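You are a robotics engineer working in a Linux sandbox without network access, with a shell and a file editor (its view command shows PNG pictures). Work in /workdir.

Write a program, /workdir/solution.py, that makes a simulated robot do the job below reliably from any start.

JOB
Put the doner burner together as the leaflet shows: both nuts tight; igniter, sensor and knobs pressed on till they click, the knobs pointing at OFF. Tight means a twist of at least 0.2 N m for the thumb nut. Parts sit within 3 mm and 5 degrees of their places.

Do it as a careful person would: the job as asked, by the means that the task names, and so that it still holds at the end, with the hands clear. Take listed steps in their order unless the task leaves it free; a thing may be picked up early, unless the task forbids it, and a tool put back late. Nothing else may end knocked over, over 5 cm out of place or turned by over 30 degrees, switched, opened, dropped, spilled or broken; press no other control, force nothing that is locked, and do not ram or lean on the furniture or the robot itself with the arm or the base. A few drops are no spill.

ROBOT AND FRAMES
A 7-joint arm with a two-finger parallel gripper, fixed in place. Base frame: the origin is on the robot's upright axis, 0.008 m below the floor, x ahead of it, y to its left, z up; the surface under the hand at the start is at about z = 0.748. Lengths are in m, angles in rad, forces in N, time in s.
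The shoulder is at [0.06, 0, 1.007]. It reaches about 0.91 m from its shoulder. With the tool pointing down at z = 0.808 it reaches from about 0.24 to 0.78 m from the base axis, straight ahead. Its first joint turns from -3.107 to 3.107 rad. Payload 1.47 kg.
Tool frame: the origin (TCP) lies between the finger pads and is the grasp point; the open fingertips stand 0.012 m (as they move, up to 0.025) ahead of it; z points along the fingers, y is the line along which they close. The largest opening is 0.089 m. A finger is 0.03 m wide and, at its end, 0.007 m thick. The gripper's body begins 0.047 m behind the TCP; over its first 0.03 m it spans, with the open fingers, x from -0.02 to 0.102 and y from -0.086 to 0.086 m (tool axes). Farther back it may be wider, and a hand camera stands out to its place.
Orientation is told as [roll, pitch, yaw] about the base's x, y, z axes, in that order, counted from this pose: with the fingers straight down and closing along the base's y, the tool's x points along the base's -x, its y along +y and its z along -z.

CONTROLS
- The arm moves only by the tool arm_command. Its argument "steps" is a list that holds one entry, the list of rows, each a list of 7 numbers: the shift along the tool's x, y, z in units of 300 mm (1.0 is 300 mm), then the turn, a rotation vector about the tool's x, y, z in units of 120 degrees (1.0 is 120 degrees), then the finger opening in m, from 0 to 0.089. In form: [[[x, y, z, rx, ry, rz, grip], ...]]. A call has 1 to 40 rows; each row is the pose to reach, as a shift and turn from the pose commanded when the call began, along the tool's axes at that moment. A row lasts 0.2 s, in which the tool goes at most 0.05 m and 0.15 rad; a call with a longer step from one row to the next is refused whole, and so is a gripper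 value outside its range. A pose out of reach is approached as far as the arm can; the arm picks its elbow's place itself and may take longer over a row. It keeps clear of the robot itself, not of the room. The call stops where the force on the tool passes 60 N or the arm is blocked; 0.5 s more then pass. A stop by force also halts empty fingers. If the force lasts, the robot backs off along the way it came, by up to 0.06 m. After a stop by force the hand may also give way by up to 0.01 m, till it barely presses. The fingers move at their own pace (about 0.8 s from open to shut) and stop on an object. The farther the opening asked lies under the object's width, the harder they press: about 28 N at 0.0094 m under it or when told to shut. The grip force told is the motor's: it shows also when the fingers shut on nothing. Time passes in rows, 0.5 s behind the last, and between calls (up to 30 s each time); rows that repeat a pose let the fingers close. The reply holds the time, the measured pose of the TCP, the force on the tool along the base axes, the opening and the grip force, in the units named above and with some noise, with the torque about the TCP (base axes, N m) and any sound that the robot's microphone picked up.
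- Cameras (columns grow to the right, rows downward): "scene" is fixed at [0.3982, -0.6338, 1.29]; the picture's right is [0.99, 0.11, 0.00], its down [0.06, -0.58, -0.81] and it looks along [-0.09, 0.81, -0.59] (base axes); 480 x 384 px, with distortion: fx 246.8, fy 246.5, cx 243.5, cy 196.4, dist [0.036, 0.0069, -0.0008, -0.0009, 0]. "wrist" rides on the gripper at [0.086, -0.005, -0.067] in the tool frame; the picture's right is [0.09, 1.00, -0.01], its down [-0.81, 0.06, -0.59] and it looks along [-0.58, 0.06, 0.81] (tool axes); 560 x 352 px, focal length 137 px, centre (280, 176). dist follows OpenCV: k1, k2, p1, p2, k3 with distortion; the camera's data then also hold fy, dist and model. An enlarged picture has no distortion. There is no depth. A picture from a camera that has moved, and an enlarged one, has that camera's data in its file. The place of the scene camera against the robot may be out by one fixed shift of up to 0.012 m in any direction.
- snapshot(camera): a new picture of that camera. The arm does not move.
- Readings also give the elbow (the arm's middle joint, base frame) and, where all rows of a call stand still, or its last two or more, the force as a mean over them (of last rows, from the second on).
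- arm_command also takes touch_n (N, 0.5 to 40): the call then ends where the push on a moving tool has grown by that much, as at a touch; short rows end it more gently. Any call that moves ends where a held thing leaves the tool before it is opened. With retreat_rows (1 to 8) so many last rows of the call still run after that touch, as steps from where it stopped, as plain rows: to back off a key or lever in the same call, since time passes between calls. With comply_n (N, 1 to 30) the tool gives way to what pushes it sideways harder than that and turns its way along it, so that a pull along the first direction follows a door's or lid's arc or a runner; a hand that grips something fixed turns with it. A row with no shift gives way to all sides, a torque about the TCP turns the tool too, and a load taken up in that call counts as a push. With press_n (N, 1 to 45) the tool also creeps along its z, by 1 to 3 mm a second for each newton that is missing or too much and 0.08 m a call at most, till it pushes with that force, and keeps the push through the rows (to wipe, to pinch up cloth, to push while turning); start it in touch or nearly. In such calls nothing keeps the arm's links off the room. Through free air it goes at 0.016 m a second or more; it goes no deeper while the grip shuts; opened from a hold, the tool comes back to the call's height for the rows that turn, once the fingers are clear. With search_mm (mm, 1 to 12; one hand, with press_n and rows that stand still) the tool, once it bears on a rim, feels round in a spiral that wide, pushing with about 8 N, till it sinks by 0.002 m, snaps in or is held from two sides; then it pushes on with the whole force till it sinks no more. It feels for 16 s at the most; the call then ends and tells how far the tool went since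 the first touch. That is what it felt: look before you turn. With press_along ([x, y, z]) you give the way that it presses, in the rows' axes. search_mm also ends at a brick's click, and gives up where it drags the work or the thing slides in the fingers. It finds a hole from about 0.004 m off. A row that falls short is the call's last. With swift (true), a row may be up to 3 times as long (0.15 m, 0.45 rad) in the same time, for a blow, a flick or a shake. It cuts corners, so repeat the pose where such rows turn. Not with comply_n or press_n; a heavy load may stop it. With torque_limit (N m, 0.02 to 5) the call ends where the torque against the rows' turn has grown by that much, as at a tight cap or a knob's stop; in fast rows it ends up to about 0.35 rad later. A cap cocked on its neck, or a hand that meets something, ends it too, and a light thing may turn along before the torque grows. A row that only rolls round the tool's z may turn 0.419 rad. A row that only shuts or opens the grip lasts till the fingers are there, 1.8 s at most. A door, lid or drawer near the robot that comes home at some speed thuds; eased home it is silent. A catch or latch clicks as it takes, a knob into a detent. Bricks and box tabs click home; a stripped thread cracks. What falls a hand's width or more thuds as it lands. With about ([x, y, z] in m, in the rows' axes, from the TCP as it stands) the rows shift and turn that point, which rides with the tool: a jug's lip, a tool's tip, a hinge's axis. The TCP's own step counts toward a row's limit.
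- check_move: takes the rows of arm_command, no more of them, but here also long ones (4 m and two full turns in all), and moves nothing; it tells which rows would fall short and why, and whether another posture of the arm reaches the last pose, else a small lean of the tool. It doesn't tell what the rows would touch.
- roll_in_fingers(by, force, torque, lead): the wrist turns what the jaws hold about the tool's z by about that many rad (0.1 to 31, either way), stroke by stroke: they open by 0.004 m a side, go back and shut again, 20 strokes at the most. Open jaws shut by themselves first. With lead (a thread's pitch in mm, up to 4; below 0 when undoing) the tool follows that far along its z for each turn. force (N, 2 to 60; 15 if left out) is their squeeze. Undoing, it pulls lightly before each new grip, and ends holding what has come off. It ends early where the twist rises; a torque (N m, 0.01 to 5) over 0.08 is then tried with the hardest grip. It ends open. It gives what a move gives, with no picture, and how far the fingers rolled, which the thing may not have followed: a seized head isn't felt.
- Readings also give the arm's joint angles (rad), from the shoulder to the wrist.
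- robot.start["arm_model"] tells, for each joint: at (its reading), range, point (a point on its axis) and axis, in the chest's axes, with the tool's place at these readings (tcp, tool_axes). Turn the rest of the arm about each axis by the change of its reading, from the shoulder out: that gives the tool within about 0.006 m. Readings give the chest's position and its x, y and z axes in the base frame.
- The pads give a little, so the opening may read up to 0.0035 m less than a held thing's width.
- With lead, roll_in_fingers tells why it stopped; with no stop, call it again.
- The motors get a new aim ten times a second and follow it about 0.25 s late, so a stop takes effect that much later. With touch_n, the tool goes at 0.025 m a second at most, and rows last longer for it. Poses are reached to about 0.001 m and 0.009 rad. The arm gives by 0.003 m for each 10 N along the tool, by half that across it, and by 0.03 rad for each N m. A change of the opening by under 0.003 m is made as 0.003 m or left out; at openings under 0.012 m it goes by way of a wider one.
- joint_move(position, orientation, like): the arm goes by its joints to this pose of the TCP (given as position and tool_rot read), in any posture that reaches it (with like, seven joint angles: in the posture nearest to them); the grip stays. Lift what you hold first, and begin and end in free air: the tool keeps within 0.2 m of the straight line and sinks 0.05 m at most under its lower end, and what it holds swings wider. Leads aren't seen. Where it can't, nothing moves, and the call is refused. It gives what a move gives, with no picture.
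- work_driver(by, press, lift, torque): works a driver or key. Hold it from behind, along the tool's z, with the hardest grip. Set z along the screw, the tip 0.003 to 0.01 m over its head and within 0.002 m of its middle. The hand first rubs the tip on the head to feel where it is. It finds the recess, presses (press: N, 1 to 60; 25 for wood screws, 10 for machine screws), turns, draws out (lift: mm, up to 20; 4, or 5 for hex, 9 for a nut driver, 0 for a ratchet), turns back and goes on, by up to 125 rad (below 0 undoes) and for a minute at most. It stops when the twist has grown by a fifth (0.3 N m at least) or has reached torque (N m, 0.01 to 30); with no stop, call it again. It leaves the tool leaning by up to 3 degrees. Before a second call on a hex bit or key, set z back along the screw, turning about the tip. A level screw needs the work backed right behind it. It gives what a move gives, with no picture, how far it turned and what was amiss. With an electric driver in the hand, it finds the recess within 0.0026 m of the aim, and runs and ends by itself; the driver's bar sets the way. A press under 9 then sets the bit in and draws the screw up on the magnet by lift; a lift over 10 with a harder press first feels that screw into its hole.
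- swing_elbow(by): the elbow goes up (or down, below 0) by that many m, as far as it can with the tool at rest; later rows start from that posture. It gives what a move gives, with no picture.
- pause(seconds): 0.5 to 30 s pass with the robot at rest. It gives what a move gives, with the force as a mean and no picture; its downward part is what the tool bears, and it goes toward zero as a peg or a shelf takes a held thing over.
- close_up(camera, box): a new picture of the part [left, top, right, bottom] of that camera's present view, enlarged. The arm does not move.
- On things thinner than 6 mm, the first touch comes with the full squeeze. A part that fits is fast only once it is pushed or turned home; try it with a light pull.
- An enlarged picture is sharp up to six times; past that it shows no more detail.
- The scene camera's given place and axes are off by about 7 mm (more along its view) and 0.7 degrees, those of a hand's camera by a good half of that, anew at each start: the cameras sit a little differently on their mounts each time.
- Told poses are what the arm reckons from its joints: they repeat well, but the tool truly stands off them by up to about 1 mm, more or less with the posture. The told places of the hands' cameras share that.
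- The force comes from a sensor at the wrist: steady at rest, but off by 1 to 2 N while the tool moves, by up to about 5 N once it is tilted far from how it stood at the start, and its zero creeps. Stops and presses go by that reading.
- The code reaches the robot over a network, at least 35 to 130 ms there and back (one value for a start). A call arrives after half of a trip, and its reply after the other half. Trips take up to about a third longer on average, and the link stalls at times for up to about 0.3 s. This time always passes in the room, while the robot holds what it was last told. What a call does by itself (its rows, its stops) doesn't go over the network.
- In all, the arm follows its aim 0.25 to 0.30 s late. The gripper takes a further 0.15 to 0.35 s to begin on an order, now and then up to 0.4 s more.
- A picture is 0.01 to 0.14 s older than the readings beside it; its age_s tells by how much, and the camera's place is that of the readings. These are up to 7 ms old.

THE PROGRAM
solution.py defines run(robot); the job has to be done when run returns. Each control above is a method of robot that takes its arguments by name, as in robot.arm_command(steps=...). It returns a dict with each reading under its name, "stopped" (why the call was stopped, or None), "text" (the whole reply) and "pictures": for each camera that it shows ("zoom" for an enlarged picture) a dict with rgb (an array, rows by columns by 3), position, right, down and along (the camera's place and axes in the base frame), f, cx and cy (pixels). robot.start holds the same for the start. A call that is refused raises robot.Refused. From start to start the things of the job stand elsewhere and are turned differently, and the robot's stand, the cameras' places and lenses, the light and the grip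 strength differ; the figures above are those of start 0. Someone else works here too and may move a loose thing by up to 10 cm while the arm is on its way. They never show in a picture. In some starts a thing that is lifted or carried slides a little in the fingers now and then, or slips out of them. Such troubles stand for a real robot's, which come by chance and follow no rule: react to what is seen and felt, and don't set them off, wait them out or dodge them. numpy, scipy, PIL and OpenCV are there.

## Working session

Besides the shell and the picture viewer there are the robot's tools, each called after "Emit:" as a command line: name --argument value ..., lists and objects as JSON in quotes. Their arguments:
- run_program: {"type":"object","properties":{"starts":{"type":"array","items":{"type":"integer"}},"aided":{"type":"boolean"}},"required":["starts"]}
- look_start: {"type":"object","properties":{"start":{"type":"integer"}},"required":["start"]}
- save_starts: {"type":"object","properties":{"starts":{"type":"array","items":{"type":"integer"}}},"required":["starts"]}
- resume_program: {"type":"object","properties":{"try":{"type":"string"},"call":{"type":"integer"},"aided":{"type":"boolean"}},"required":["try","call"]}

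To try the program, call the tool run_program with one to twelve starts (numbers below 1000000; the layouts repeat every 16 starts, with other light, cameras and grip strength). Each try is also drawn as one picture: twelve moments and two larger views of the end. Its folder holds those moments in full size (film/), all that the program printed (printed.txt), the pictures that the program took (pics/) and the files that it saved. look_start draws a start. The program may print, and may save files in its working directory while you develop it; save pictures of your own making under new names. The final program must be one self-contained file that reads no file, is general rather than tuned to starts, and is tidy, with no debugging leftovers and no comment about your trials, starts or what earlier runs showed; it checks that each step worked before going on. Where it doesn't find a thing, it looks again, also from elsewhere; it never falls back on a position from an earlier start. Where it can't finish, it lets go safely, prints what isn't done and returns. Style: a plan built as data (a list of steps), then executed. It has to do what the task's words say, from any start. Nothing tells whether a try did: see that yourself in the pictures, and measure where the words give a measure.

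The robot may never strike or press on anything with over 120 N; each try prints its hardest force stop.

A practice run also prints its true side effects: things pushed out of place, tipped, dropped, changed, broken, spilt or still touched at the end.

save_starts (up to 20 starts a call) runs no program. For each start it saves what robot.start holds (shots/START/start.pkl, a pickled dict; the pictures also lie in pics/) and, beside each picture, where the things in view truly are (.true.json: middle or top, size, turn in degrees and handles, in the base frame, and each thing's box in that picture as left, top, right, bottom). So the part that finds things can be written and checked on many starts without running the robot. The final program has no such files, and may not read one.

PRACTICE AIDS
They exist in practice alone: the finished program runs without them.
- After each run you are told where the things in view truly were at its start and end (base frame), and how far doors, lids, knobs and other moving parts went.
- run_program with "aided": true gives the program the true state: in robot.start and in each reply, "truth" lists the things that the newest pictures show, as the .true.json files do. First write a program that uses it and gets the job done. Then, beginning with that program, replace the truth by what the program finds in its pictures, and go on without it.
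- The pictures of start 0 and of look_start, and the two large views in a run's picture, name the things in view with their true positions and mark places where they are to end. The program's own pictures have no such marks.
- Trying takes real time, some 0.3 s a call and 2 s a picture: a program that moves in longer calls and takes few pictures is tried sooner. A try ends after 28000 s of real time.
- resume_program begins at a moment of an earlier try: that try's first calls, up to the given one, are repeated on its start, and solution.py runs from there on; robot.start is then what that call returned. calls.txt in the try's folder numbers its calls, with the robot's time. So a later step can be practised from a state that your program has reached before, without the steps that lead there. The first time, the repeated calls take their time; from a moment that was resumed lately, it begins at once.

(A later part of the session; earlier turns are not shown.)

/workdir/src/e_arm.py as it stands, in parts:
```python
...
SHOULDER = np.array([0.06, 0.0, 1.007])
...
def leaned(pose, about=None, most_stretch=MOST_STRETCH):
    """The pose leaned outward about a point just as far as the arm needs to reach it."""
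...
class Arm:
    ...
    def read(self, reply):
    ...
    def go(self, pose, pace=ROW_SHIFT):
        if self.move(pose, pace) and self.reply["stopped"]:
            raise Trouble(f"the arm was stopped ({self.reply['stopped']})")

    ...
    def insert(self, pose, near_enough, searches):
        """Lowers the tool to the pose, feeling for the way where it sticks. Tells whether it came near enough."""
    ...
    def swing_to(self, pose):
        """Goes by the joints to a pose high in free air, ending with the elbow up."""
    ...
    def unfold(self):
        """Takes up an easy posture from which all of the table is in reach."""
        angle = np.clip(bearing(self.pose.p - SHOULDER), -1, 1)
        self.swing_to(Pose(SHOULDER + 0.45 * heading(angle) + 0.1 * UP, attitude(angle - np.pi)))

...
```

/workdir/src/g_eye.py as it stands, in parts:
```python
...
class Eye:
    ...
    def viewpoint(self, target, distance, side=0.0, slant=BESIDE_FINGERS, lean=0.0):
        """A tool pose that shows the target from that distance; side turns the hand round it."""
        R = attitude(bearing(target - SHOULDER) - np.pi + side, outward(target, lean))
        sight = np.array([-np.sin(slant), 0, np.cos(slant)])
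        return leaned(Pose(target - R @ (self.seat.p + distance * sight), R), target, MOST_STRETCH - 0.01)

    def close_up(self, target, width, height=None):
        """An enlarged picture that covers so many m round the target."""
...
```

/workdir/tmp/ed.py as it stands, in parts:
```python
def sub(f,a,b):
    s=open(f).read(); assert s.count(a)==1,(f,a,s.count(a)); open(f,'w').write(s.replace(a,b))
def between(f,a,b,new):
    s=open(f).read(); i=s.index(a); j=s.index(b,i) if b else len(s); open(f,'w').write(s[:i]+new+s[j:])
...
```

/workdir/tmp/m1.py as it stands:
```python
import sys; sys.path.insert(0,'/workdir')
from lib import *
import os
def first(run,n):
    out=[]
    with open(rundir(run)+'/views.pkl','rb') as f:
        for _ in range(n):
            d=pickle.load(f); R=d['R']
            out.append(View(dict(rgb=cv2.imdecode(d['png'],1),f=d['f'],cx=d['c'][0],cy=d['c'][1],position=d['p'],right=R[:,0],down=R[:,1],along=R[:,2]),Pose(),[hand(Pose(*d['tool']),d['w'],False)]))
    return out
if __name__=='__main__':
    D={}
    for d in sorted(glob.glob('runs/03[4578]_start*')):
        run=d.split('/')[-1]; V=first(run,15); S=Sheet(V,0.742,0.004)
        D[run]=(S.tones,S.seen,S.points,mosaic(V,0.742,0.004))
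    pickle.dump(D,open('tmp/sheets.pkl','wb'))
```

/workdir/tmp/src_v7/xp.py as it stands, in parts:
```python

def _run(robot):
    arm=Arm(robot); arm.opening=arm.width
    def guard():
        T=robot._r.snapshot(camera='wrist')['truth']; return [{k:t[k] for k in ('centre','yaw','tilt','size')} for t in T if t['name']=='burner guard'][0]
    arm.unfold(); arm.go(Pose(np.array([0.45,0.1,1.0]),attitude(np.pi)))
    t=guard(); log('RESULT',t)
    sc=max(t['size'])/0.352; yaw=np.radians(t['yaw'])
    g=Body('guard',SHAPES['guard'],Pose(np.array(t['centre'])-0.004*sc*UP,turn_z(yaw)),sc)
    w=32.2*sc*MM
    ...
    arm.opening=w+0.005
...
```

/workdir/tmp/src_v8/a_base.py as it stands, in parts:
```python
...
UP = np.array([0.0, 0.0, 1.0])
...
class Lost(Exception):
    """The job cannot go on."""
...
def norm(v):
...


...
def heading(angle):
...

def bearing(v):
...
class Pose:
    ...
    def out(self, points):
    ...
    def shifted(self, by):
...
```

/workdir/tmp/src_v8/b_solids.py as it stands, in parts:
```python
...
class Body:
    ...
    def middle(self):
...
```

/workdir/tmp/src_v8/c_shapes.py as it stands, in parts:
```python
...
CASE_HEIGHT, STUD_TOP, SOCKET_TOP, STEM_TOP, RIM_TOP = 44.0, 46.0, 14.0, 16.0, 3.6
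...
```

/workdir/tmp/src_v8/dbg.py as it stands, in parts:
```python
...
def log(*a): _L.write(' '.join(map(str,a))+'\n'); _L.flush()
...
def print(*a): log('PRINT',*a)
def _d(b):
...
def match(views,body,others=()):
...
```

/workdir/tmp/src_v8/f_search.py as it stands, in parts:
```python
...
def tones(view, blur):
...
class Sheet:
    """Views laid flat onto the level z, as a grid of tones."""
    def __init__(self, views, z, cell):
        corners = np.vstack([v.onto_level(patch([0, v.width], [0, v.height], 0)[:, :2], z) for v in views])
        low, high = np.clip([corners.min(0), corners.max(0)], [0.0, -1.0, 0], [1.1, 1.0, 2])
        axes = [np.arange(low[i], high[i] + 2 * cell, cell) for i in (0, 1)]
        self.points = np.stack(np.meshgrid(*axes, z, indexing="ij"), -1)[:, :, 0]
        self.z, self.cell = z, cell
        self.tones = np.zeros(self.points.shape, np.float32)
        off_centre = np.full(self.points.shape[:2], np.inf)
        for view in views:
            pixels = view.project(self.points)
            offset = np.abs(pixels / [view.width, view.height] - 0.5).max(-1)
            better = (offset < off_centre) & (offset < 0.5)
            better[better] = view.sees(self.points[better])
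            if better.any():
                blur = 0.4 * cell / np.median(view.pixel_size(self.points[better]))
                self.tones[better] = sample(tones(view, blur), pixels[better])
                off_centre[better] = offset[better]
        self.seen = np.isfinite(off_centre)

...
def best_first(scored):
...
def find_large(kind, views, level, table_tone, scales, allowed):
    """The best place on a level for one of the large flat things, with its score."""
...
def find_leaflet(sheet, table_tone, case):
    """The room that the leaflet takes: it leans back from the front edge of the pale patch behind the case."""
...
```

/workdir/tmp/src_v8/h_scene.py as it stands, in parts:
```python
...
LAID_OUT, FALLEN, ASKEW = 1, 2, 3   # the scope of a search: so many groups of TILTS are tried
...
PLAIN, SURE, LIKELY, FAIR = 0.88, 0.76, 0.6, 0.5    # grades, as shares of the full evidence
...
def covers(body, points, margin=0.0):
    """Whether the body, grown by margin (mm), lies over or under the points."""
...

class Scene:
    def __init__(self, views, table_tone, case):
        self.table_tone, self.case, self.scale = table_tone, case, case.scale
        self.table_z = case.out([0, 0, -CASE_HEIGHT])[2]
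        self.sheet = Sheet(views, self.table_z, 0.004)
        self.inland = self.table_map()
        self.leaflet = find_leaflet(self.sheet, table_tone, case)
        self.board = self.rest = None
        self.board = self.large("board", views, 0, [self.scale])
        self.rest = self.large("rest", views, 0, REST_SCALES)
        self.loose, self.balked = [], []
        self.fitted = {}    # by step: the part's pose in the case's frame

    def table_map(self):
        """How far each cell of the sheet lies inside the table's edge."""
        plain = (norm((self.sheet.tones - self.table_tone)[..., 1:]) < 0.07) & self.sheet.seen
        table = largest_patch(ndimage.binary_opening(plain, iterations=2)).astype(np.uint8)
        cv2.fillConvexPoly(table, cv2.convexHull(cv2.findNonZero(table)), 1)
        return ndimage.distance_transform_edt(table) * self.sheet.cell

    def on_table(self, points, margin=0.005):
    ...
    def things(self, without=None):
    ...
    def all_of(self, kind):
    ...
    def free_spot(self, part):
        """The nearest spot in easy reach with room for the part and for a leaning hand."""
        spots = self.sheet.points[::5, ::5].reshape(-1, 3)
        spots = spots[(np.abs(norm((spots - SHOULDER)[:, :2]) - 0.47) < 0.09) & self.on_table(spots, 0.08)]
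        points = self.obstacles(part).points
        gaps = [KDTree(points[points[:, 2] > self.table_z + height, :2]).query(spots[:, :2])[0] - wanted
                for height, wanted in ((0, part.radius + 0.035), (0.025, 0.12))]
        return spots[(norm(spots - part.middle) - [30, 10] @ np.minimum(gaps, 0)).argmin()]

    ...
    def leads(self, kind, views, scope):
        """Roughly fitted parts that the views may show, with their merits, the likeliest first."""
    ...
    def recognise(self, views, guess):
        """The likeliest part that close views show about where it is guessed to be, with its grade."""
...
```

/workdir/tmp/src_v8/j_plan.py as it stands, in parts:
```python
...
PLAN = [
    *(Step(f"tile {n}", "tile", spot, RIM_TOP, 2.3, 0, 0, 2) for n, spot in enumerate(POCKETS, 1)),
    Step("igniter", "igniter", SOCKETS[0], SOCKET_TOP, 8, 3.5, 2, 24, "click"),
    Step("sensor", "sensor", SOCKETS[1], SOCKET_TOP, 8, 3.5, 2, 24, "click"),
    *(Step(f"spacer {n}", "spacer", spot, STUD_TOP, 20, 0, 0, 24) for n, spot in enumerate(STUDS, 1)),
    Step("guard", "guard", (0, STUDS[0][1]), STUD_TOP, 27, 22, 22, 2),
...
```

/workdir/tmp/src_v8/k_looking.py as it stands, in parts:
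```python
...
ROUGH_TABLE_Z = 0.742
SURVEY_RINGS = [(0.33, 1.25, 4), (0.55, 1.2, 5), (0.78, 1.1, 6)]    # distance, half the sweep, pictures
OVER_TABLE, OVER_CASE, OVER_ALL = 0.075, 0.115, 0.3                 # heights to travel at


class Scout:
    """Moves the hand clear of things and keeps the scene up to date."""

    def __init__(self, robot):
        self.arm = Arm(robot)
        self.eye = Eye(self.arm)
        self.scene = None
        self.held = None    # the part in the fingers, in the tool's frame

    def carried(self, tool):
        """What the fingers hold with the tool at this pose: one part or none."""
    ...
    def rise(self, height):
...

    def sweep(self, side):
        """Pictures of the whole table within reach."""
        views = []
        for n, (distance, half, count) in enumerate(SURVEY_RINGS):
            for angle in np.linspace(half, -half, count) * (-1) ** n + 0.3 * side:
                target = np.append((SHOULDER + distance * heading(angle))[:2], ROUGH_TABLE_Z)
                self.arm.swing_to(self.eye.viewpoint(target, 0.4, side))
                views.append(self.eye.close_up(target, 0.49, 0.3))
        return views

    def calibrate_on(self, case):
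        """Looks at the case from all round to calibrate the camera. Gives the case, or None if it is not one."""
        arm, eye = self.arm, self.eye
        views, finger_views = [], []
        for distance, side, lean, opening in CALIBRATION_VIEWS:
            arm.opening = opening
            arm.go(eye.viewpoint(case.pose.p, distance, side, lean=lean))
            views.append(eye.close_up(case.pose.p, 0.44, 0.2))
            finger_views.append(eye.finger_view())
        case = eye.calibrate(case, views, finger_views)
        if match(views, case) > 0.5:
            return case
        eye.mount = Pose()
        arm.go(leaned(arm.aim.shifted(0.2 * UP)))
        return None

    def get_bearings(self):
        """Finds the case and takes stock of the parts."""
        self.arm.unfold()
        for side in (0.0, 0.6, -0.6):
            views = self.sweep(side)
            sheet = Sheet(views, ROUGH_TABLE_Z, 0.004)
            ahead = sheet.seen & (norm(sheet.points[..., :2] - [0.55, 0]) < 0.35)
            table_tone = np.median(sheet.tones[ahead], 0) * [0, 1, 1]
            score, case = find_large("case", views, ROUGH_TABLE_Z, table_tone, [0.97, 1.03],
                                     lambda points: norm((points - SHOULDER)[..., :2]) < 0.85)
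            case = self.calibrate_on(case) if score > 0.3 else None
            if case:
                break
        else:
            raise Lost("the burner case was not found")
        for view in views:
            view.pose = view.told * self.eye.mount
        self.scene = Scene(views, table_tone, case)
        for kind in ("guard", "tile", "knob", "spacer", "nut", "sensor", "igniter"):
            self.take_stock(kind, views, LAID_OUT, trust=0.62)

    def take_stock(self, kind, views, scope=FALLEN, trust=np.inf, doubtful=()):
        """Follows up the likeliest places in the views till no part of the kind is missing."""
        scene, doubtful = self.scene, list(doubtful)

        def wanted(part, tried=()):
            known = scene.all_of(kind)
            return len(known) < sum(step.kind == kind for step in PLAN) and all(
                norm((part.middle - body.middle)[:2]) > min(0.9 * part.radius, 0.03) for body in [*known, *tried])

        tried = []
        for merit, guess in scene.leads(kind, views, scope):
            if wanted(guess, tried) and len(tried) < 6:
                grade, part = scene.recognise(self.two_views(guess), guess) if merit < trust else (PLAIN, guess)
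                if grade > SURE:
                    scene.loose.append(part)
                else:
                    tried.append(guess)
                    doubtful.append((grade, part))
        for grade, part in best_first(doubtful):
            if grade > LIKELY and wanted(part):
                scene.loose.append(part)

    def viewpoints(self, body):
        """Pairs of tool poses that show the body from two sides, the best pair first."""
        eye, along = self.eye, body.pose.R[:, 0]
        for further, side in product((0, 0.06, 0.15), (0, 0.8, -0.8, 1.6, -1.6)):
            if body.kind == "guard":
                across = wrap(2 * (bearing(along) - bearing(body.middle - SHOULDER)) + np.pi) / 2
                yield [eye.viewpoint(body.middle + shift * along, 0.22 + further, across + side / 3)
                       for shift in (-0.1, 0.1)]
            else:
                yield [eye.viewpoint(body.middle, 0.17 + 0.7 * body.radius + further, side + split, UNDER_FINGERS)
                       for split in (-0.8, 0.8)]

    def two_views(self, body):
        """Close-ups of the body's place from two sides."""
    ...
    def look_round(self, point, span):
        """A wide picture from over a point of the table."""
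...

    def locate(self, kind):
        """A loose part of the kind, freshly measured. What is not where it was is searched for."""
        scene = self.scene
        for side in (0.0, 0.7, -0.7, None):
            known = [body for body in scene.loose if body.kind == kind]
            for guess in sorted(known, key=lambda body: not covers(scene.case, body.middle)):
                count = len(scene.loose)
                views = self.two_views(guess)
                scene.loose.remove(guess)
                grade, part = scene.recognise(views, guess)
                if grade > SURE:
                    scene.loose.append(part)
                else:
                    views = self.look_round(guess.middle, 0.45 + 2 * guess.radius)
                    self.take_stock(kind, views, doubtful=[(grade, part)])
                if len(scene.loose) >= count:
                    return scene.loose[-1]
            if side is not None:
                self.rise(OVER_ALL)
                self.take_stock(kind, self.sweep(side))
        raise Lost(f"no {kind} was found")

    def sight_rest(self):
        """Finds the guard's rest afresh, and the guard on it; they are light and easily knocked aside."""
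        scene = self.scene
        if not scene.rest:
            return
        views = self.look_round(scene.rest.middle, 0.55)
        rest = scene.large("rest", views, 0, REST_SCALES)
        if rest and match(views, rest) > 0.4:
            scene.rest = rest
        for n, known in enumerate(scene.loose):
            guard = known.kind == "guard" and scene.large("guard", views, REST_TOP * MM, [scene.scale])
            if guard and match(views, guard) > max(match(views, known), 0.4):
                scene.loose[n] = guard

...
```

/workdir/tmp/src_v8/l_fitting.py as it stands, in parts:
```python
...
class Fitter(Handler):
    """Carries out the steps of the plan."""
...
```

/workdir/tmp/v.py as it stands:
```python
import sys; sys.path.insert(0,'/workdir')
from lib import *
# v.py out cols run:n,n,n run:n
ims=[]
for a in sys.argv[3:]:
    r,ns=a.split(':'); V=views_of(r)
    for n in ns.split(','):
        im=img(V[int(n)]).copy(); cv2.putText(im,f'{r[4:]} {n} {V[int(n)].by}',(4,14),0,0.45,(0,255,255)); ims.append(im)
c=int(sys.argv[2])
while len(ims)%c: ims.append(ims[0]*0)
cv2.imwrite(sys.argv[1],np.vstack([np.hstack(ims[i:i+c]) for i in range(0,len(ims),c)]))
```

View /workdir/tmp/o.png

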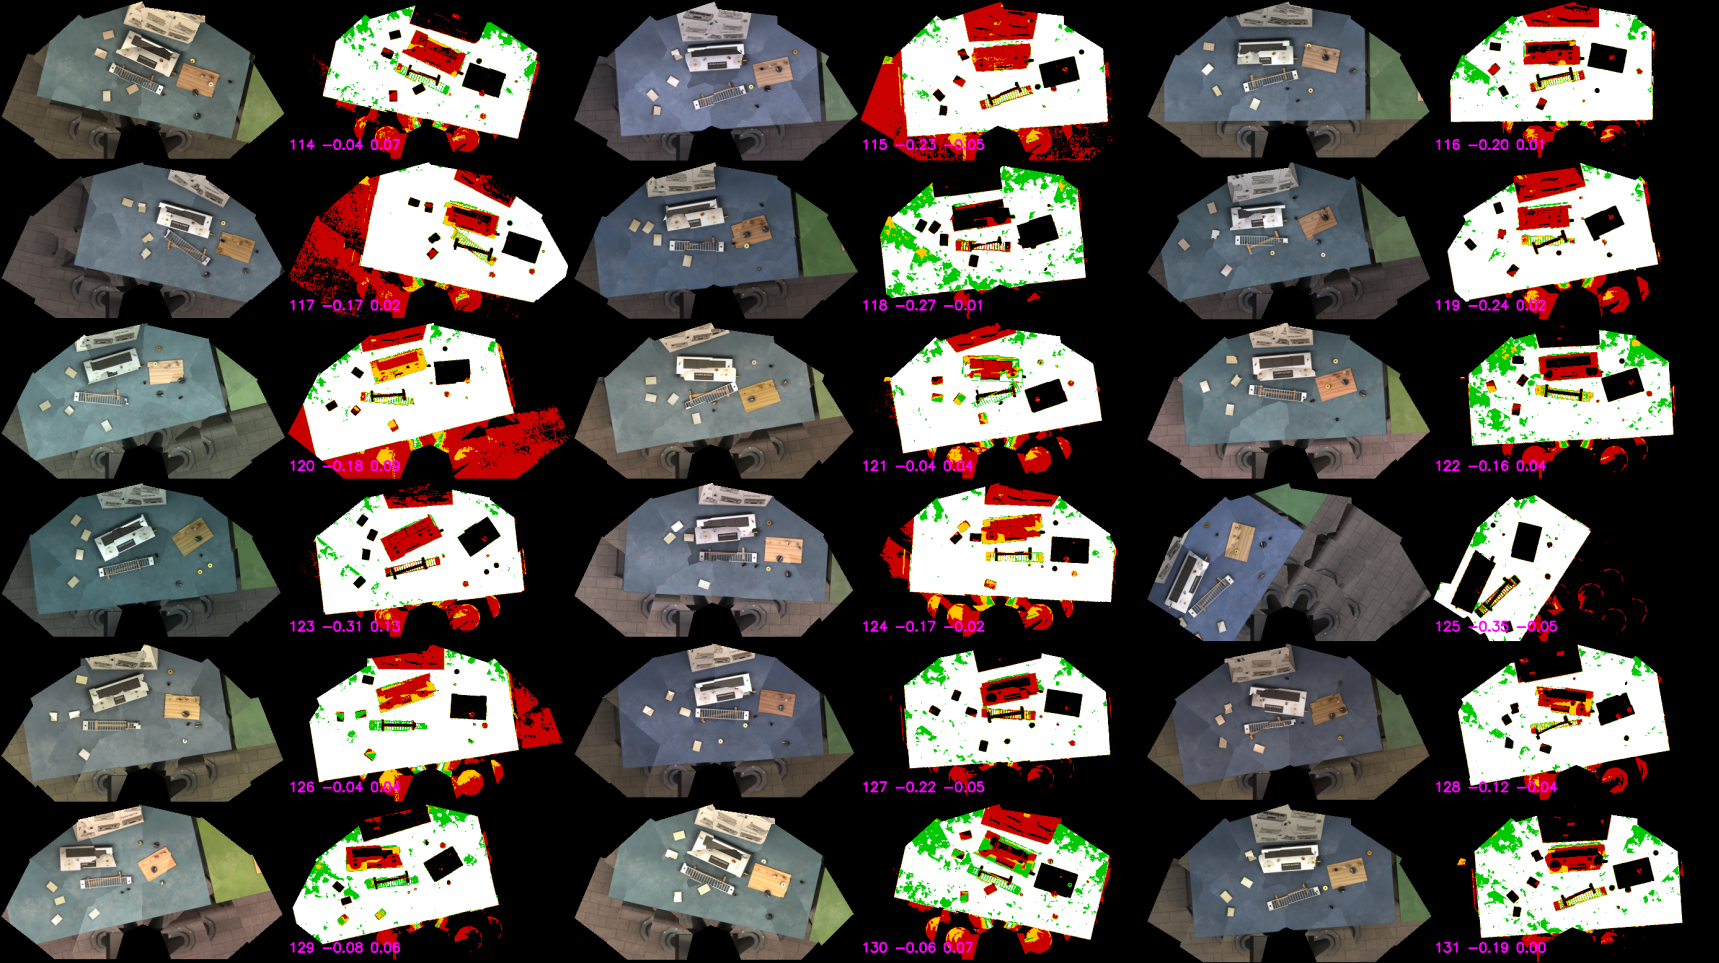

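```bash
cd /workdir && cp -r src tmp/src_v8b && python3 - <<'EOF'
exec(open('/workdir/tmp/ed.py').read())
sub(F,"[0.0, -1.0, 0], [1.1, 1.0, 2])","-1.1, 1.1)")
sub(E,"angle = np.clip(bearing(self.pose.p - SHOULDER), -1, 1)","angle = bearing(self.pose.p - SHOULDER)")
between(H,"class Scene:","        self.board = self.rest = None",'''class Scene:
    def __init__(self, views, case):
        self.case, self.scale = case, case.scale
        self.table_z = case.out([0, 0, -CASE_HEIGHT])[2]
        self.sheet = Sheet(views, self.table_z, 0.004)
        round_case = self.sheet.seen & (norm(self.sheet.points - case.out([0, -100, 0])) < 0.35)
        self.table_tone = np.median(self.sheet.tones[round_case], 0) * [0, 1, 1]
        self.inland = self.table_map(0.14)
        self.leaflet = find_leaflet(self.sheet, self.table_tone, case)
''')
between(H,"    def table_map","        table = largest",'''    def table_map(self, tolerance):
        """How far each cell of the sheet lies inside the patch that has about the table's colour."""
        plain = (norm((self.sheet.tones - self.table_tone)[..., 1:]) < tolerance) & self.sheet.seen
''')
sub(H,'''        spots = self.sheet.points[::5, ::5].reshape(-1, 3)
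        spots = spots[(np.abs(norm((spots - SHOULDER)[:, :2]) - 0.47) < 0.09) & self.on_table(spots, 0.08)]
''','''        spots = self.sheet.points[::5, ::5][self.table_map(0.08)[::5, ::5] > 0.08]
        spots = spots[np.abs(norm((spots - SHOULDER)[:, :2]) - 0.47) < 0.09]
''')
sub(K,'''SURVEY_RINGS = [(0.33, 1.25, 4), (0.55, 1.2, 5), (0.78, 1.1, 6)]    # distance, half the sweep, pictures
''','''OUTLOOKS = [(0.6, 0, -0.6), (-1.2, 1.2), (1.8, -1.8), (-2.4, 2.4)]   # bearings in which the case is looked for
SURVEY_RINGS = [(0.33, 1.1, 4), (0.55, 1.1, 5), (0.78, 1.0, 6)]     # distance, half the sweep, pictures
''')
between(K,"    def sweep(","    def calibrate_on",'''    def sweep(self, case, side=0.0):
        """Pictures of the whole table within reach to either side of the case."""
        views = []
        for n, (distance, half, count) in enumerate(SURVEY_RINGS):
            for angle in np.linspace(half, -half, count) * (-1) ** n + 0.3 * side:
                target = table_point(distance, bearing(case.middle - SHOULDER) + angle)
                self.arm.swing_to(self.eye.viewpoint(target, 0.4, side))
                views.append(self.eye.close_up(target, 0.49, 0.3))
        return views

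''')
sub(K,'''        if match(views, case) > 0.5:
            return case
        eye.mount = Pose()
        arm.go(leaned(arm.aim.shifted(0.2 * UP)))
        return None
''','''        arm.go(leaned(arm.aim.shifted(0.2 * UP)))
        if match(views, case) > 0.5:
            return case
        eye.mount = Pose()
        return None
''')
between(K,"    def get_bearings(","    def viewpoints",'''    def find_case(self):
        """Looks out from near the robot, ever further round it, till the whole case shows."""
        views = []
        for angles in OUTLOOKS:
            for angle in angles:
                target = table_point(0.64, angle)
                self.arm.swing_to(self.eye.viewpoint(target, 0.5, lean=0.45))
                views.append(self.eye.close_up(target, 0.85))
            score, case = find_large("case", views, ROUGH_TABLE_Z, np.zeros(3), [0.97, 1.03],
                                     lambda points: norm((points - SHOULDER)[..., :2]) < 0.85)
            if score > 0.3 and abs(bearing(case.middle - SHOULDER)) < max(angles) + 0.2:
                case = self.calibrate_on(case)
                if case:
                    return case
        raise Lost("the burner case was not found")

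    def get_bearings(self):
        """Finds the case and takes stock of the parts."""
        self.arm.unfold()
        case = self.find_case()
        views = self.sweep(case)
        self.scene = Scene(views, case)
        for kind in ("guard", "tile", "knob", "spacer", "nut", "sensor", "igniter"):
            self.make_do(self.take_stock(kind, views, LAID_OUT, trust=0.62))

    def missing(self, part, ruled_out=()):
        """Whether this may be a part that is needed and not yet known."""
        known = self.scene.all_of(part.kind)
        return len(known) < sum(step.kind == part.kind for step in PLAN) and all(
            norm((part.middle - body.middle)[:2]) > min(0.9 * part.radius, 0.03) for body in [*known, *ruled_out])

    def take_stock(self, kind, views, scope=FALLEN, trust=np.inf):
        """Follows up the likeliest places in the views till no part of the kind is missing. Gives the doubtful finds."""
        tried, doubtful = [], []
        for merit, guess in self.scene.leads(kind, views, scope):
            if self.missing(guess, tried) and len(tried) < 6:
                grade, part = self.scene.recognise(self.two_views(guess), guess) if merit < trust else (PLAIN, guess)
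                if grade <= SURE:
                    tried.append(guess)
                    doubtful.append((grade, part))
                else:
                    self.scene.loose.append(part)
        return doubtful

    def make_do(self, doubtful):
        """Takes the best of the doubtful finds for the parts that are still missing."""
        for grade, part in best_first(doubtful):
            if grade > LIKELY and self.missing(part):
                self.scene.loose.append(part)

''')
between(K,"    def locate(","    def sight_rest",'''    def search_table(self, kind, side=0.0):
        self.rise(OVER_ALL)
        return self.take_stock(kind, self.sweep(self.scene.case, side))

    def find_again(self, guess):
        """Looks for a loose part where it was, then round there, then all over the table. Tells whether one showed."""
        scene, count = self.scene, len(self.scene.loose)
        views = self.two_views(guess)
        scene.loose.remove(guess)
        grade, part = scene.recognise(views, guess)
        if grade > SURE:
            scene.loose.append(part)
            return True
        doubtful = self.take_stock(guess.kind, self.look_round(guess.middle, 0.45 + 2 * guess.radius))
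        if len(scene.loose) < count:
            self.make_do([(grade, part), *doubtful, *self.search_table(guess.kind)])
        return len(scene.loose) >= count

    def locate(self, kind):
        """A loose part of the kind, freshly measured; any that lies on the case comes first."""
        scene = self.scene
        for side in (0.7, -0.7, 0.0, None):
            known = [body for body in scene.loose if body.kind == kind]
            if any(map(self.find_again, sorted(known, key=lambda body: not covers(scene.case, body.middle)))):
                return scene.loose[-1]
            if side is not None:
                self.make_do(self.search_table(kind, side))
        raise Lost(f"no {kind} was found")

''')
sub(K,'''

class Scout:''','''

def table_point(distance, angle):
    return np.append((SHOULDER + distance * heading(angle))[:2], ROUGH_TABLE_Z)


class Scout:''')
sub(K,'''                if grade <= SURE:
                    tried.append(guess)
                    doubtful.append((grade, part))
                else:
                    self.scene.loose.append(part)
''','''                if grade > SURE:
                    self.scene.loose.append(part)
                else:
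                    tried.append(guess)
                    doubtful.append((grade, part))
''')
EOF
cat tmp/xp.sh src/xp.py; grep -n "find_large" -A3 src/dbg.py
```

```text
#!/bin/sh
# experiment: body of run(robot) on stdin, with arm defined
cd /workdir; { echo; echo "def _run(robot):"; echo "    arm=Arm(robot); arm.opening=arm.width"; sed 's/^/    /'; } > src/xp.py; python3 build.py dbg xp

def _run(robot):
    arm=Arm(robot); arm.opening=arm.width
    f=Fitter(robot); f.get_bearings(); sc=f.scene
    log('RESULT',[_d(b) for b in sc.loose if b.kind=='tile'])
    sc.loose=[b for b in sc.loose if not (b.kind=='tile' and covers(sc.case,b.middle))]
    for st in PLAN[:3]: sc.fitted[st]=sc.case.pose.inverse()*f.targets(st,0)[0]
    carry_out(f,PLAN[3]); f.rise(OVER_ALL)
```

```bash
cd /workdir && cat >> src/dbg.py <<'E'
_fl=find_large
def find_large(kind,*a):
    t=time.process_time(); r=_fl(kind,*a); log('  LARGE','%.2f'%r[0],_d(r[1]),'%.1fs'%(time.process_time()-t)); return r
E
sh tmp/xp.sh <<'E'
f=Fitter(robot); f.get_bearings(); sc=f.scene
for b in sc.things(): log('RESULT',_d(b))
E
```

```text
2169 lines
```

Emit:
run_program --starts '[125,129,117,130]'

```text
start 125: the program ran to its end; ended at 182 s after 110 calls; force stops 0; side effects: none; picture: runs/040_start125/film.png
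truly, at the start (base frame, m): burner case middle [0.655, 0.205, 0.785], turned -90.0 degrees; burner tile middle [0.421, 0.466, 0.746], turned -171.0 degrees; burner tile middle [0.314, 0.566, 0.746], turned 135.0 degrees; burner tile middle [0.365, 0.213, 0.746], turned -49.0 degrees; burner tile middle [0.615, 0.531, 0.746], turned -48.0 degrees; burner guard middle [0.508, 0.222, 0.758], turned -94.0 degrees; spacer middle [0.505, -0.354, 0.75], turned 18.0 degrees; spacer middle [0.703, -0.069, 0.75], turned 68.0 degrees; thumb nut middle [0.592, -0.1, 0.755], turned -152.0 degrees; gas knob middle [0.463, -0.175, 0.754], turned -159.0 degrees; spark igniter middle [0.679, -0.228, 0.774], turned -115.0 degrees; thumb nut middle [0.86, -0.068, 0.746], turned -86.0 degrees; gas knob middle [0.591, -0.356, 0.754], turned -97.0 degrees; flame sensor middle [0.645, -0.177, 0.774], turned 49.0 degrees; parts board middle [0.618, -0.161, 0.75], turned -61.0 degrees
truly, at the end (base frame, m): burner case middle [0.655, 0.205, 0.785], turned -90.0 degrees; burner tile middle [0.365, 0.213, 0.746], turned -49.0 degrees; burner guard middle [0.508, 0.222, 0.758], turned -94.0 degrees; spacer middle [0.505, -0.354, 0.75], turned 18.0 degrees; spacer middle [0.703, -0.069, 0.75], turned 68.0 degrees; thumb nut middle [0.592, -0.1, 0.755], turned -152.0 degrees; gas knob middle [0.463, -0.175, 0.754], turned -159.0 degrees; spark igniter middle [0.679, -0.228, 0.774], turned -115.0 degrees; gas knob middle [0.591, -0.356, 0.754], turned -97.0 degrees; flame sensor middle [0.645, -0.177, 0.774], turned 49.0 degrees; parts board middle [0.618, -0.161, 0.75], turned -61.0 degrees

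start 129: the program ran to its end; ended at 203 s after 123 calls; force stops 0; side effects: none; picture: runs/040_start129/film.png
truly, at the start (base frame, m): burner case middle [0.653, 0.353, 0.779], turned -88.0 degrees; burner tile middle [0.37, 0.539, 0.743], turned 109.0 degrees; burner tile middle [0.25, 0.558, 0.743], turned -46.0 degrees; burner tile middle [0.461, 0.592, 0.743], turned -130.0 degrees; burner tile middle [0.284, 0.317, 0.743], turned 132.0 degrees; burner guard middle [0.498, 0.238, 0.755], turned -85.0 degrees; spacer middle [0.449, 0.097, 0.747], turned 6.0 degrees; spacer middle [0.428, 0.137, 0.747], turned -36.0 degrees; thumb nut middle [0.495, -0.123, 0.743], turned 59.0 degrees; gas knob middle [0.581, -0.068, 0.757], turned -107.0 degrees; spark igniter middle [0.678, -0.118, 0.768], turned -22.0 degrees; thumb nut middle [0.751, 0.019, 0.743], turned -85.0 degrees; gas knob middle [0.737, -0.086, 0.75], turned -21.0 degrees; flame sensor middle [0.658, -0.076, 0.768], turned -64.0 degrees; guard rest middle [0.511, 0.247, 0.744], turned -78.0 degrees
truly, at the end (base frame, m): burner case middle [0.653, 0.353, 0.779], turned -88.0 degrees; burner tile middle [0.37, 0.539, 0.743], turned 109.0 degrees; burner tile middle [0.461, 0.592, 0.743], turned -130.0 degrees; burner tile middle [0.284, 0.317, 0.743], turned 132.0 degrees; burner guard middle [0.498, 0.238, 0.755], turned -85.0 degrees; spacer middle [0.449, 0.097, 0.747], turned 6.0 degrees; spacer middle [0.428, 0.137, 0.747], turned -36.0 degrees; thumb nut middle [0.495, -0.123, 0.743], turned 59.0 degrees; gas knob middle [0.581, -0.068, 0.757], turned -107.0 degrees; spark igniter middle [0.678, -0.118, 0.768], turned -22.0 degrees; thumb nut middle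 [0.751, 0.019, 0.743], turned -85.0 degrees; gas knob middle [0.737, -0.086, 0.75], turned -21.0 degrees; flame sensor middle [0.658, -0.076, 0.768], turned -64.0 degrees; parts board middle [0.614, -0.089, 0.747], turned -59.0 degrees; guard rest middle [0.511, 0.247, 0.744], turned -78.0 degrees; burner leaflet middle [0.92, 0.239, 0.88], turned -73.0 degrees

start 117: the program ran to its end; ended at 176 s after 111 calls; force stops 0; side effects: none; picture: runs/040_start117/film.png
truly, at the start (base frame, m): burner case middle [0.63, -0.271, 0.786], turned -106.0 degrees; burner tile middle [0.742, 0.105, 0.748], turned 71.0 degrees; burner tile middle [0.41, -0.015, 0.748], turned -47.0 degrees; burner tile middle [0.708, 0.006, 0.748], turned -10.0 degrees; burner tile middle [0.511, -0.026, 0.748], turned -50.0 degrees; burner guard middle [0.453, -0.285, 0.759], turned 54.0 degrees; spacer middle [0.492, -0.518, 0.76], turned 146.0 degrees; spacer middle [0.426, -0.727, 0.753], turned -8.0 degrees; thumb nut middle [0.612, -0.51, 0.749], turned 66.0 degrees; gas knob middle [0.279, -0.405, 0.756], turned -144.0 degrees; spark igniter middle [0.472, -0.615, 0.774], turned 153.0 degrees; thumb nut middle [0.431, -0.489, 0.757], turned -10.0 degrees; gas knob middle [0.304, -0.657, 0.756], turned 108.0 degrees; flame sensor middle [0.482, -0.665, 0.774], turned -102.0 degrees; guard rest middle [0.443, -0.277, 0.749], turned -106.0 degrees
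truly, at the end (base frame, m): burner case middle [0.63, -0.271, 0.786], turned -106.0 degrees; burner tile middle [0.742, 0.105, 0.748], turned 71.0 degrees; burner tile middle [0.41, -0.015, 0.748], turned -47.0 degrees; burner tile middle [0.708, 0.006, 0.748], turned -10.0 degrees; burner tile middle [0.511, -0.026, 0.748], turned -50.0 degrees; burner guard middle [0.453, -0.285, 0.759], turned 54.0 degrees; spacer middle [0.492, -0.518, 0.76], turned 146.0 degrees; spacer middle [0.426, -0.727, 0.753], turned -8.0 degrees; thumb nut middle [0.612, -0.51, 0.749], turned 66.0 degrees; spark igniter middle [0.472, -0.615, 0.774], turned 153.0 degrees; thumb nut middle [0.431, -0.489, 0.757], turned -10.0 degrees; gas knob middle [0.304, -0.657, 0.756], turned 108.0 degrees; flame sensor middle [0.482, -0.665, 0.774], turned -102.0 degrees; parts board middle [0.455, -0.591, 0.753], turned -108.0 degrees; guard rest middle [0.443, -0.277, 0.749], turned -106.0 degrees

start 130: the program ran to its end; ended at 284 s after 168 calls; force stops 0; side effects: none; picture: runs/040_start130/film.png
truly, at the start (base frame, m): burner case middle [0.676, -0.073, 0.786], turned -114.0 degrees; burner tile middle [0.802, 0.209, 0.745], turned -75.0 degrees; burner tile middle [0.682, 0.259, 0.745], turned 68.0 degrees; burner tile middle [0.454, 0.054, 0.745], turned 118.0 degrees; burner tile middle [0.408, 0.22, 0.745], turned 1.0 degrees; burner guard middle [0.52, 0.03, 0.756], turned 66.0 degrees; spacer middle [0.417, -0.151, 0.75], turned -106.0 degrees; thumb nut middle [0.485, -0.456, 0.754], turned 28.0 degrees; gas knob middle [0.429, -0.359, 0.761], turned 130.0 degrees; spark igniter middle [0.538, -0.398, 0.773], turned 173.0 degrees; thumb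 nut middle [0.63, -0.338, 0.745], turned 138.0 degrees; gas knob middle [0.272, -0.366, 0.753], turned -113.0 degrees; flame sensor middle [0.53, -0.459, 0.773], turned -173.0 degrees; guard rest middle [0.54, 0.02, 0.745], turned -109.0 degrees
truly, at the end (base frame, m): burner case middle [0.676, -0.073, 0.786], turned -114.0 degrees; burner tile middle [0.802, 0.209, 0.745], turned -75.0 degrees; burner tile middle [0.682, 0.259, 0.745], turned 68.0 degrees; burner tile middle [0.454, 0.054, 0.745], turned 118.0 degrees; burner tile middle [0.408, 0.22, 0.745], turned 1.0 degrees; burner guard middle [0.52, 0.03, 0.756], turned 66.0 degrees; spacer middle [0.494, -0.58, 0.75], turned 85.0 degrees; spacer middle [0.417, -0.151, 0.75], turned -106.0 degrees; thumb nut middle [0.485, -0.456, 0.754], turned 28.0 degrees; gas knob middle [0.429, -0.359, 0.761], turned 130.0 degrees; spark igniter middle [0.538, -0.398, 0.773], turned 173.0 degrees; thumb nut middle [0.63, -0.338, 0.745], turned 138.0 degrees; gas knob middle [0.272, -0.366, 0.753], turned -113.0 degrees; flame sensor middle [0.53, -0.459, 0.773], turned -173.0 degrees; parts board middle [0.507, -0.371, 0.75], turned -108.0 degrees; guard rest middle [0.54, 0.02, 0.745], turned -109.0 degrees
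```

```bash
cd /workdir; for d in runs/040_*; do echo == $d; grep -E "LARGE|calibrate_on v|CRASH|PRINT|reach|stopped" $d/log.txt | cut -c1-130; grep RESULT $d/log.txt | sed 's/RESULT //; s/\[.*//' | sort | uniq -c | xargs; done; grep RECOG runs/040_start130/log.txt | cut -c1-170; head -8 runs/040_start130/log.txt | cut -c1-120; python3 tmp/v.py tmp/o.png 3 040_start129:0,1,2 040_start117:0,1,2
```

```text
== runs/040_start117
  LARGE 0.74 case[ 0.6361 -0.2739  0.7853] yaw-106 tilt0 13.3s
    match calibrate_on v[13, 15] 0.77 case[ 0.6299 -0.2719  0.7849] yaw-106 tilt0 
  LARGE 0.72 board[ 0.4576 -0.5904  0.7524] yaw-110 tilt0 1.7s
  LARGE 0.41 rest[ 0.4444 -0.2757  0.7491] yaw75 tilt0 3.4s
  LARGE 0.79 guard[ 0.4533 -0.2843  0.7593] yaw53 tilt0 2.4s
  t129.2 keep_elbow_up<fly_over [0.7079 0.0058 0.8519] y-2.33 l0.00 q3 0.46 q7 -0.61 F [ 0.2  0.1 -0.1] T [-0.02  0.04  0.  ] w88.
1 board 1 case 1 guard 1 igniter 2 knob 1 leaflet 2 nut 1 rest 1 sensor 2 spacer 4 tile
== runs/040_start125
  LARGE 0.75 case[0.6565 0.2011 0.7879] yaw-90 tilt0 13.3s
    match calibrate_on v[13, 15] 0.76 case[0.6561 0.2042 0.7846] yaw-90 tilt0 
  LARGE 0.74 board[ 0.6197 -0.1633  0.7501] yaw-60 tilt0 1.8s
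  LARGE 0.31 rest[0.5185 0.2167 0.7453] yaw94 tilt0 3.8s
  LARGE 0.77 guard[0.5095 0.2217 0.7565] yaw85 tilt0 2.4s
1 board 1 case 1 guard 1 igniter 2 knob 1 leaflet 2 nut 1 rest 1 sensor 2 spacer 4 tile
== runs/040_start129
  LARGE 0.66 case[0.6541 0.3468 0.7853] yaw-88 tilt0 14.6s
    match calibrate_on v[13, 15] 0.78 case[0.6537 0.351  0.7771] yaw-88 tilt0 
  LARGE 0.72 board[ 0.6138 -0.0918  0.7455] yaw-58 tilt0 1.8s
  LARGE 0.41 rest[0.5275 0.252  0.7423] yaw97 tilt0 3.6s
  LARGE 0.74 guard[0.4972 0.2387 0.7526] yaw95 tilt0 2.6s
  t145.8 keep_elbow_up<fly_over [0.2532 0.5576 0.8495] y-1.10 l0.00 q3 0.40 q7 -0.64 F [-0.1 -0.7  0. ] T [0.08 0.   0.  ] w88.8 0
1 board 1 case 1 guard 1 igniter 2 knob 1 leaflet 2 nut 1 rest 1 sensor 2 spacer 4 tile
== runs/040_start130
  LARGE 0.67 case[ 0.6768 -0.0707  0.7879] yaw-115 tilt0 16.6s
    match calibrate_on v[13, 15] 0.76 case[ 0.6767 -0.0739  0.7842] yaw-114 tilt0 
  LARGE 0.71 board[ 0.5081 -0.3719  0.7483] yaw-107 tilt0 1.9s
  LARGE 0.48 rest[0.5442 0.0204 0.7434] yaw72 tilt0 4.7s
  LARGE 0.80 guard[0.5187 0.0306 0.7545] yaw66 tilt0 2.4s
  t129.7 keep_elbow_up<fly_over [0.516  0.1247 0.9028] y2.89 l0.00 q3 0.67 q7 0.58 F [ 0.3 -0.6  0.4] T [0.11 0.05 0.01] w88.8 0 o
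  t153.5 keep_elbow_up<fly_over [0.6853 0.2573 0.8525] y-1.95 l0.00 q3 0.16 q7 -0.74 F [ 0.  -0.3  0.4] T [0.05 0.   0.01] w88.8 0
  t167.9 keep_elbow_up<fly_over [ 0.2655 -0.3649  0.8507] y1.30 l0.00 q3 -0.64 q7 0.77 F [0.2 0.  0.4] T [0.01 0.04 0.01] w88.8 0 
  t221.0 keep_elbow_up<fly_over [ 0.2725 -0.3599  0.8388] y1.32 l0.00 q3 -0.60 q7 0.76 F [ 0.2 -0.4  0.2] T [0.06 0.03 0.01] w88.8
1 board 1 case 1 guard 1 igniter 2 knob 1 leaflet 2 nut 1 rest 1 sensor 2 spacer 4 tile
  RECOG inspect v[32, 33] guard[0.5197 0.0304 0.7545] yaw66 tilt0 -> guard[0.5197 0.0303 0.7554] yaw66 tilt0 1.13 
  RECOG inspect v[34, 35] tile[0.454  0.0549 0.7431] yaw118 tilt0 -> tile[0.4541 0.0542 0.7441] yaw119 tilt0 1.01 
  RECOG inspect v[36, 37] tile[0.682  0.258  0.7431] yaw68 tilt0 -> tile[0.6816 0.2589 0.7443] yaw68 tilt0 1.04 
  RECOG inspect v[38, 39] knob[ 0.2731 -0.3656  0.7509] yaw-112 tilt0 -> knob[ 0.2725 -0.366   0.7517] yaw-113 tilt0 1.05 
  RECOG inspect v[40, 41] spacer[ 0.4167 -0.1501  0.7481] yaw-0 tilt0 -> spacer[ 0.4167 -0.1506  0.7492] yaw0 tilt0 0.89 
  RECOG inspect v[42, 43] nut[ 0.6302 -0.337   0.7441] yaw-0 tilt0 -> nut[ 0.6304 -0.3379  0.7453] yaw0 tilt0 0.98 
  RECOG inspect v[44, 45] nut[ 0.4881 -0.0675  0.7441] yaw0 tilt0 -> nut[ 0.5037 -0.0562  0.7844] yaw-18 tilt72 0.44 
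  RECOG inspect v[46, 47] nut[ 0.2794 -0.3633  0.7441] yaw-0 tilt0 -> nut[ 0.2735 -0.3767  0.7606] yaw-39 tilt69 0.31 
  RECOG inspect v[48, 49] nut[ 0.4331 -0.3545  0.7441] yaw-0 tilt0 -> nut[ 0.4255 -0.3531  0.756 ] yaw-139 tilt65 0.49 
  RECOG inspect v[50, 51] nut[ 0.5197 -0.4719  0.7526] yaw0 tilt0 -> nut[ 0.4851 -0.4556  0.753 ] yaw0 tilt1 0.92 
  RECOG inspect v[52, 53] sensor[ 0.5302 -0.4593  0.771 ] yaw0 tilt0 -> sensor[ 0.53   -0.4589  0.7728] yaw0 tilt0 1.01 
  RECOG inspect v[54, 55] igniter[ 0.5379 -0.3977  0.7715] yaw-0 tilt0 -> igniter[ 0.5378 -0.3978  0.7734] yaw0 tilt0 0.89 
  t0.0 __init__<_run [0.5248 0.0397 1.0441] y-0.00 l0.00 q3 -1.35 q7 -2.68 F [0. 0. 0.] T [0. 0. 0.] w88.8 0
  t0.0 __init__<__init__ [0.5248 0.0397 1.0441] y-0.00 l0.00 q3 -1.35 q7 -2.68 F [0. 0. 0.] T [0. 0. 0.] w88.8 0
  t3.8 swing_to<unfold [0.5083 0.0376 1.1072] y-3.06 l0.00 q3 -0.05 q7 0.00 F [ 0.1 -0.2  0.3] T [0.03 0.01 0.  ] w88.8 
  t5.4 swing_to<find_case [0.4504 0.2614 1.1309] y-2.54 l0.45 q3 0.00 q7 -0.01 F [-0.1 -0.4  0.2] T [ 0.03 -0.01  0.02] 
  t6.4 come_to_rest<close_up [0.4506 0.2611 1.1309] y-2.54 l0.45 q3 -0.00 q7 -0.01 F [-0.  -0.4  0. ] T [ 0.04 -0.01  0.
  t8.0 swing_to<find_case [ 0.5308 -0.0065  1.1303] y3.14 l0.45 q3 -0.01 q7 -0.02 F [ 0.3 -0.2  0.2] T [0.   0.05 0.  ] 
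  t9.0 come_to_rest<close_up [ 0.5302 -0.0051  1.1304] y-3.14 l0.45 q3 -0.01 q7 -0.01 F [-0.  -0.1  0.1] T [ 0.01  0.01 
  t10.7 swing_to<find_case [ 0.4448 -0.2703  1.1307] y2.54 l0.45 q3 -0.01 q7 -0.01 F [-0.1  0.3  0.3] T [-0.02  0.   -0.
```

View /workdir/tmp/o.png

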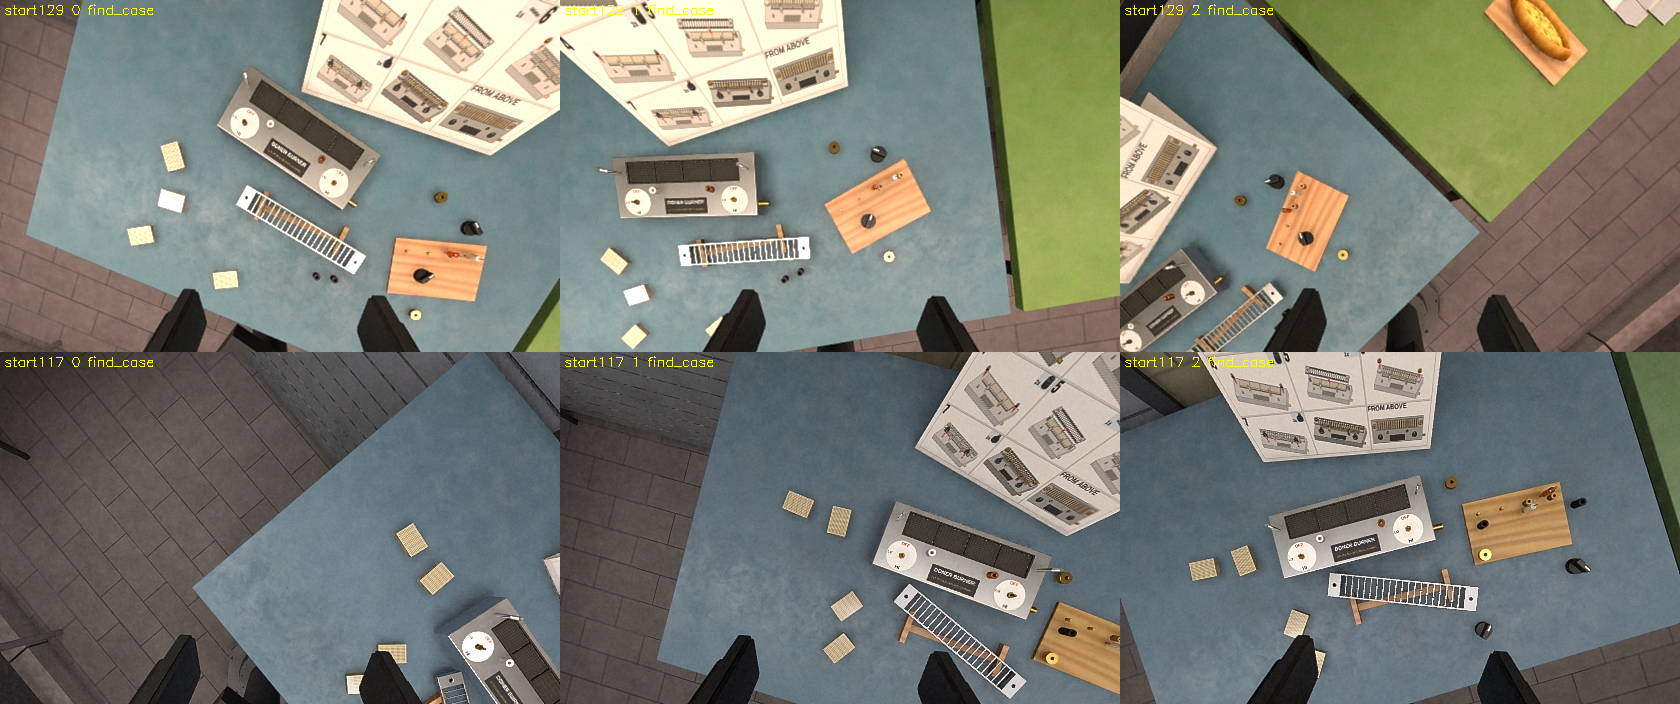

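```bash
cd /workdir && cat > tmp/m3.py <<'E'
import sys; sys.path.insert(0,'/workdir'); sys.path.insert(0,'/workdir/tmp')
from m1 import *
for run,c in (('040_start117',[0.63,-0.27]),('040_start125',[0.656,0.2]),('040_start129',[0.654,0.35]),('040_start130',[0.677,-0.07])):
    V=first(run,3)
    for gap in (0.05,0.25):
        s,b=find_large('case',V,0.742,np.zeros(3),[1.0],lambda p:(norm((p-SHOULDER)[...,:2])<0.85)&(norm(p[...,:2]-c)>gap)); print(run,gap,round(float(s),2),b.middle.round(2))
E
python3 tmp/m3.py
```

```text
040_start117 0.05 0.37 [ 0.71 -0.27  0.79]
040_start117 0.25 0.19 [0.32 0.81 0.79]
040_start125 0.05 0.37 [0.72 0.23 0.79]
040_start125 0.25 0.25 [ 0.02 -0.7   0.79]
040_start129 0.05 0.29 [0.63 0.4  0.79]
040_start129 0.25 0.24 [ 0.06 -0.59  0.79]
040_start130 0.05 0.34 [0.21 0.02 0.79]
040_start130 0.25 0.34 [0.21 0.02 0.79]
```

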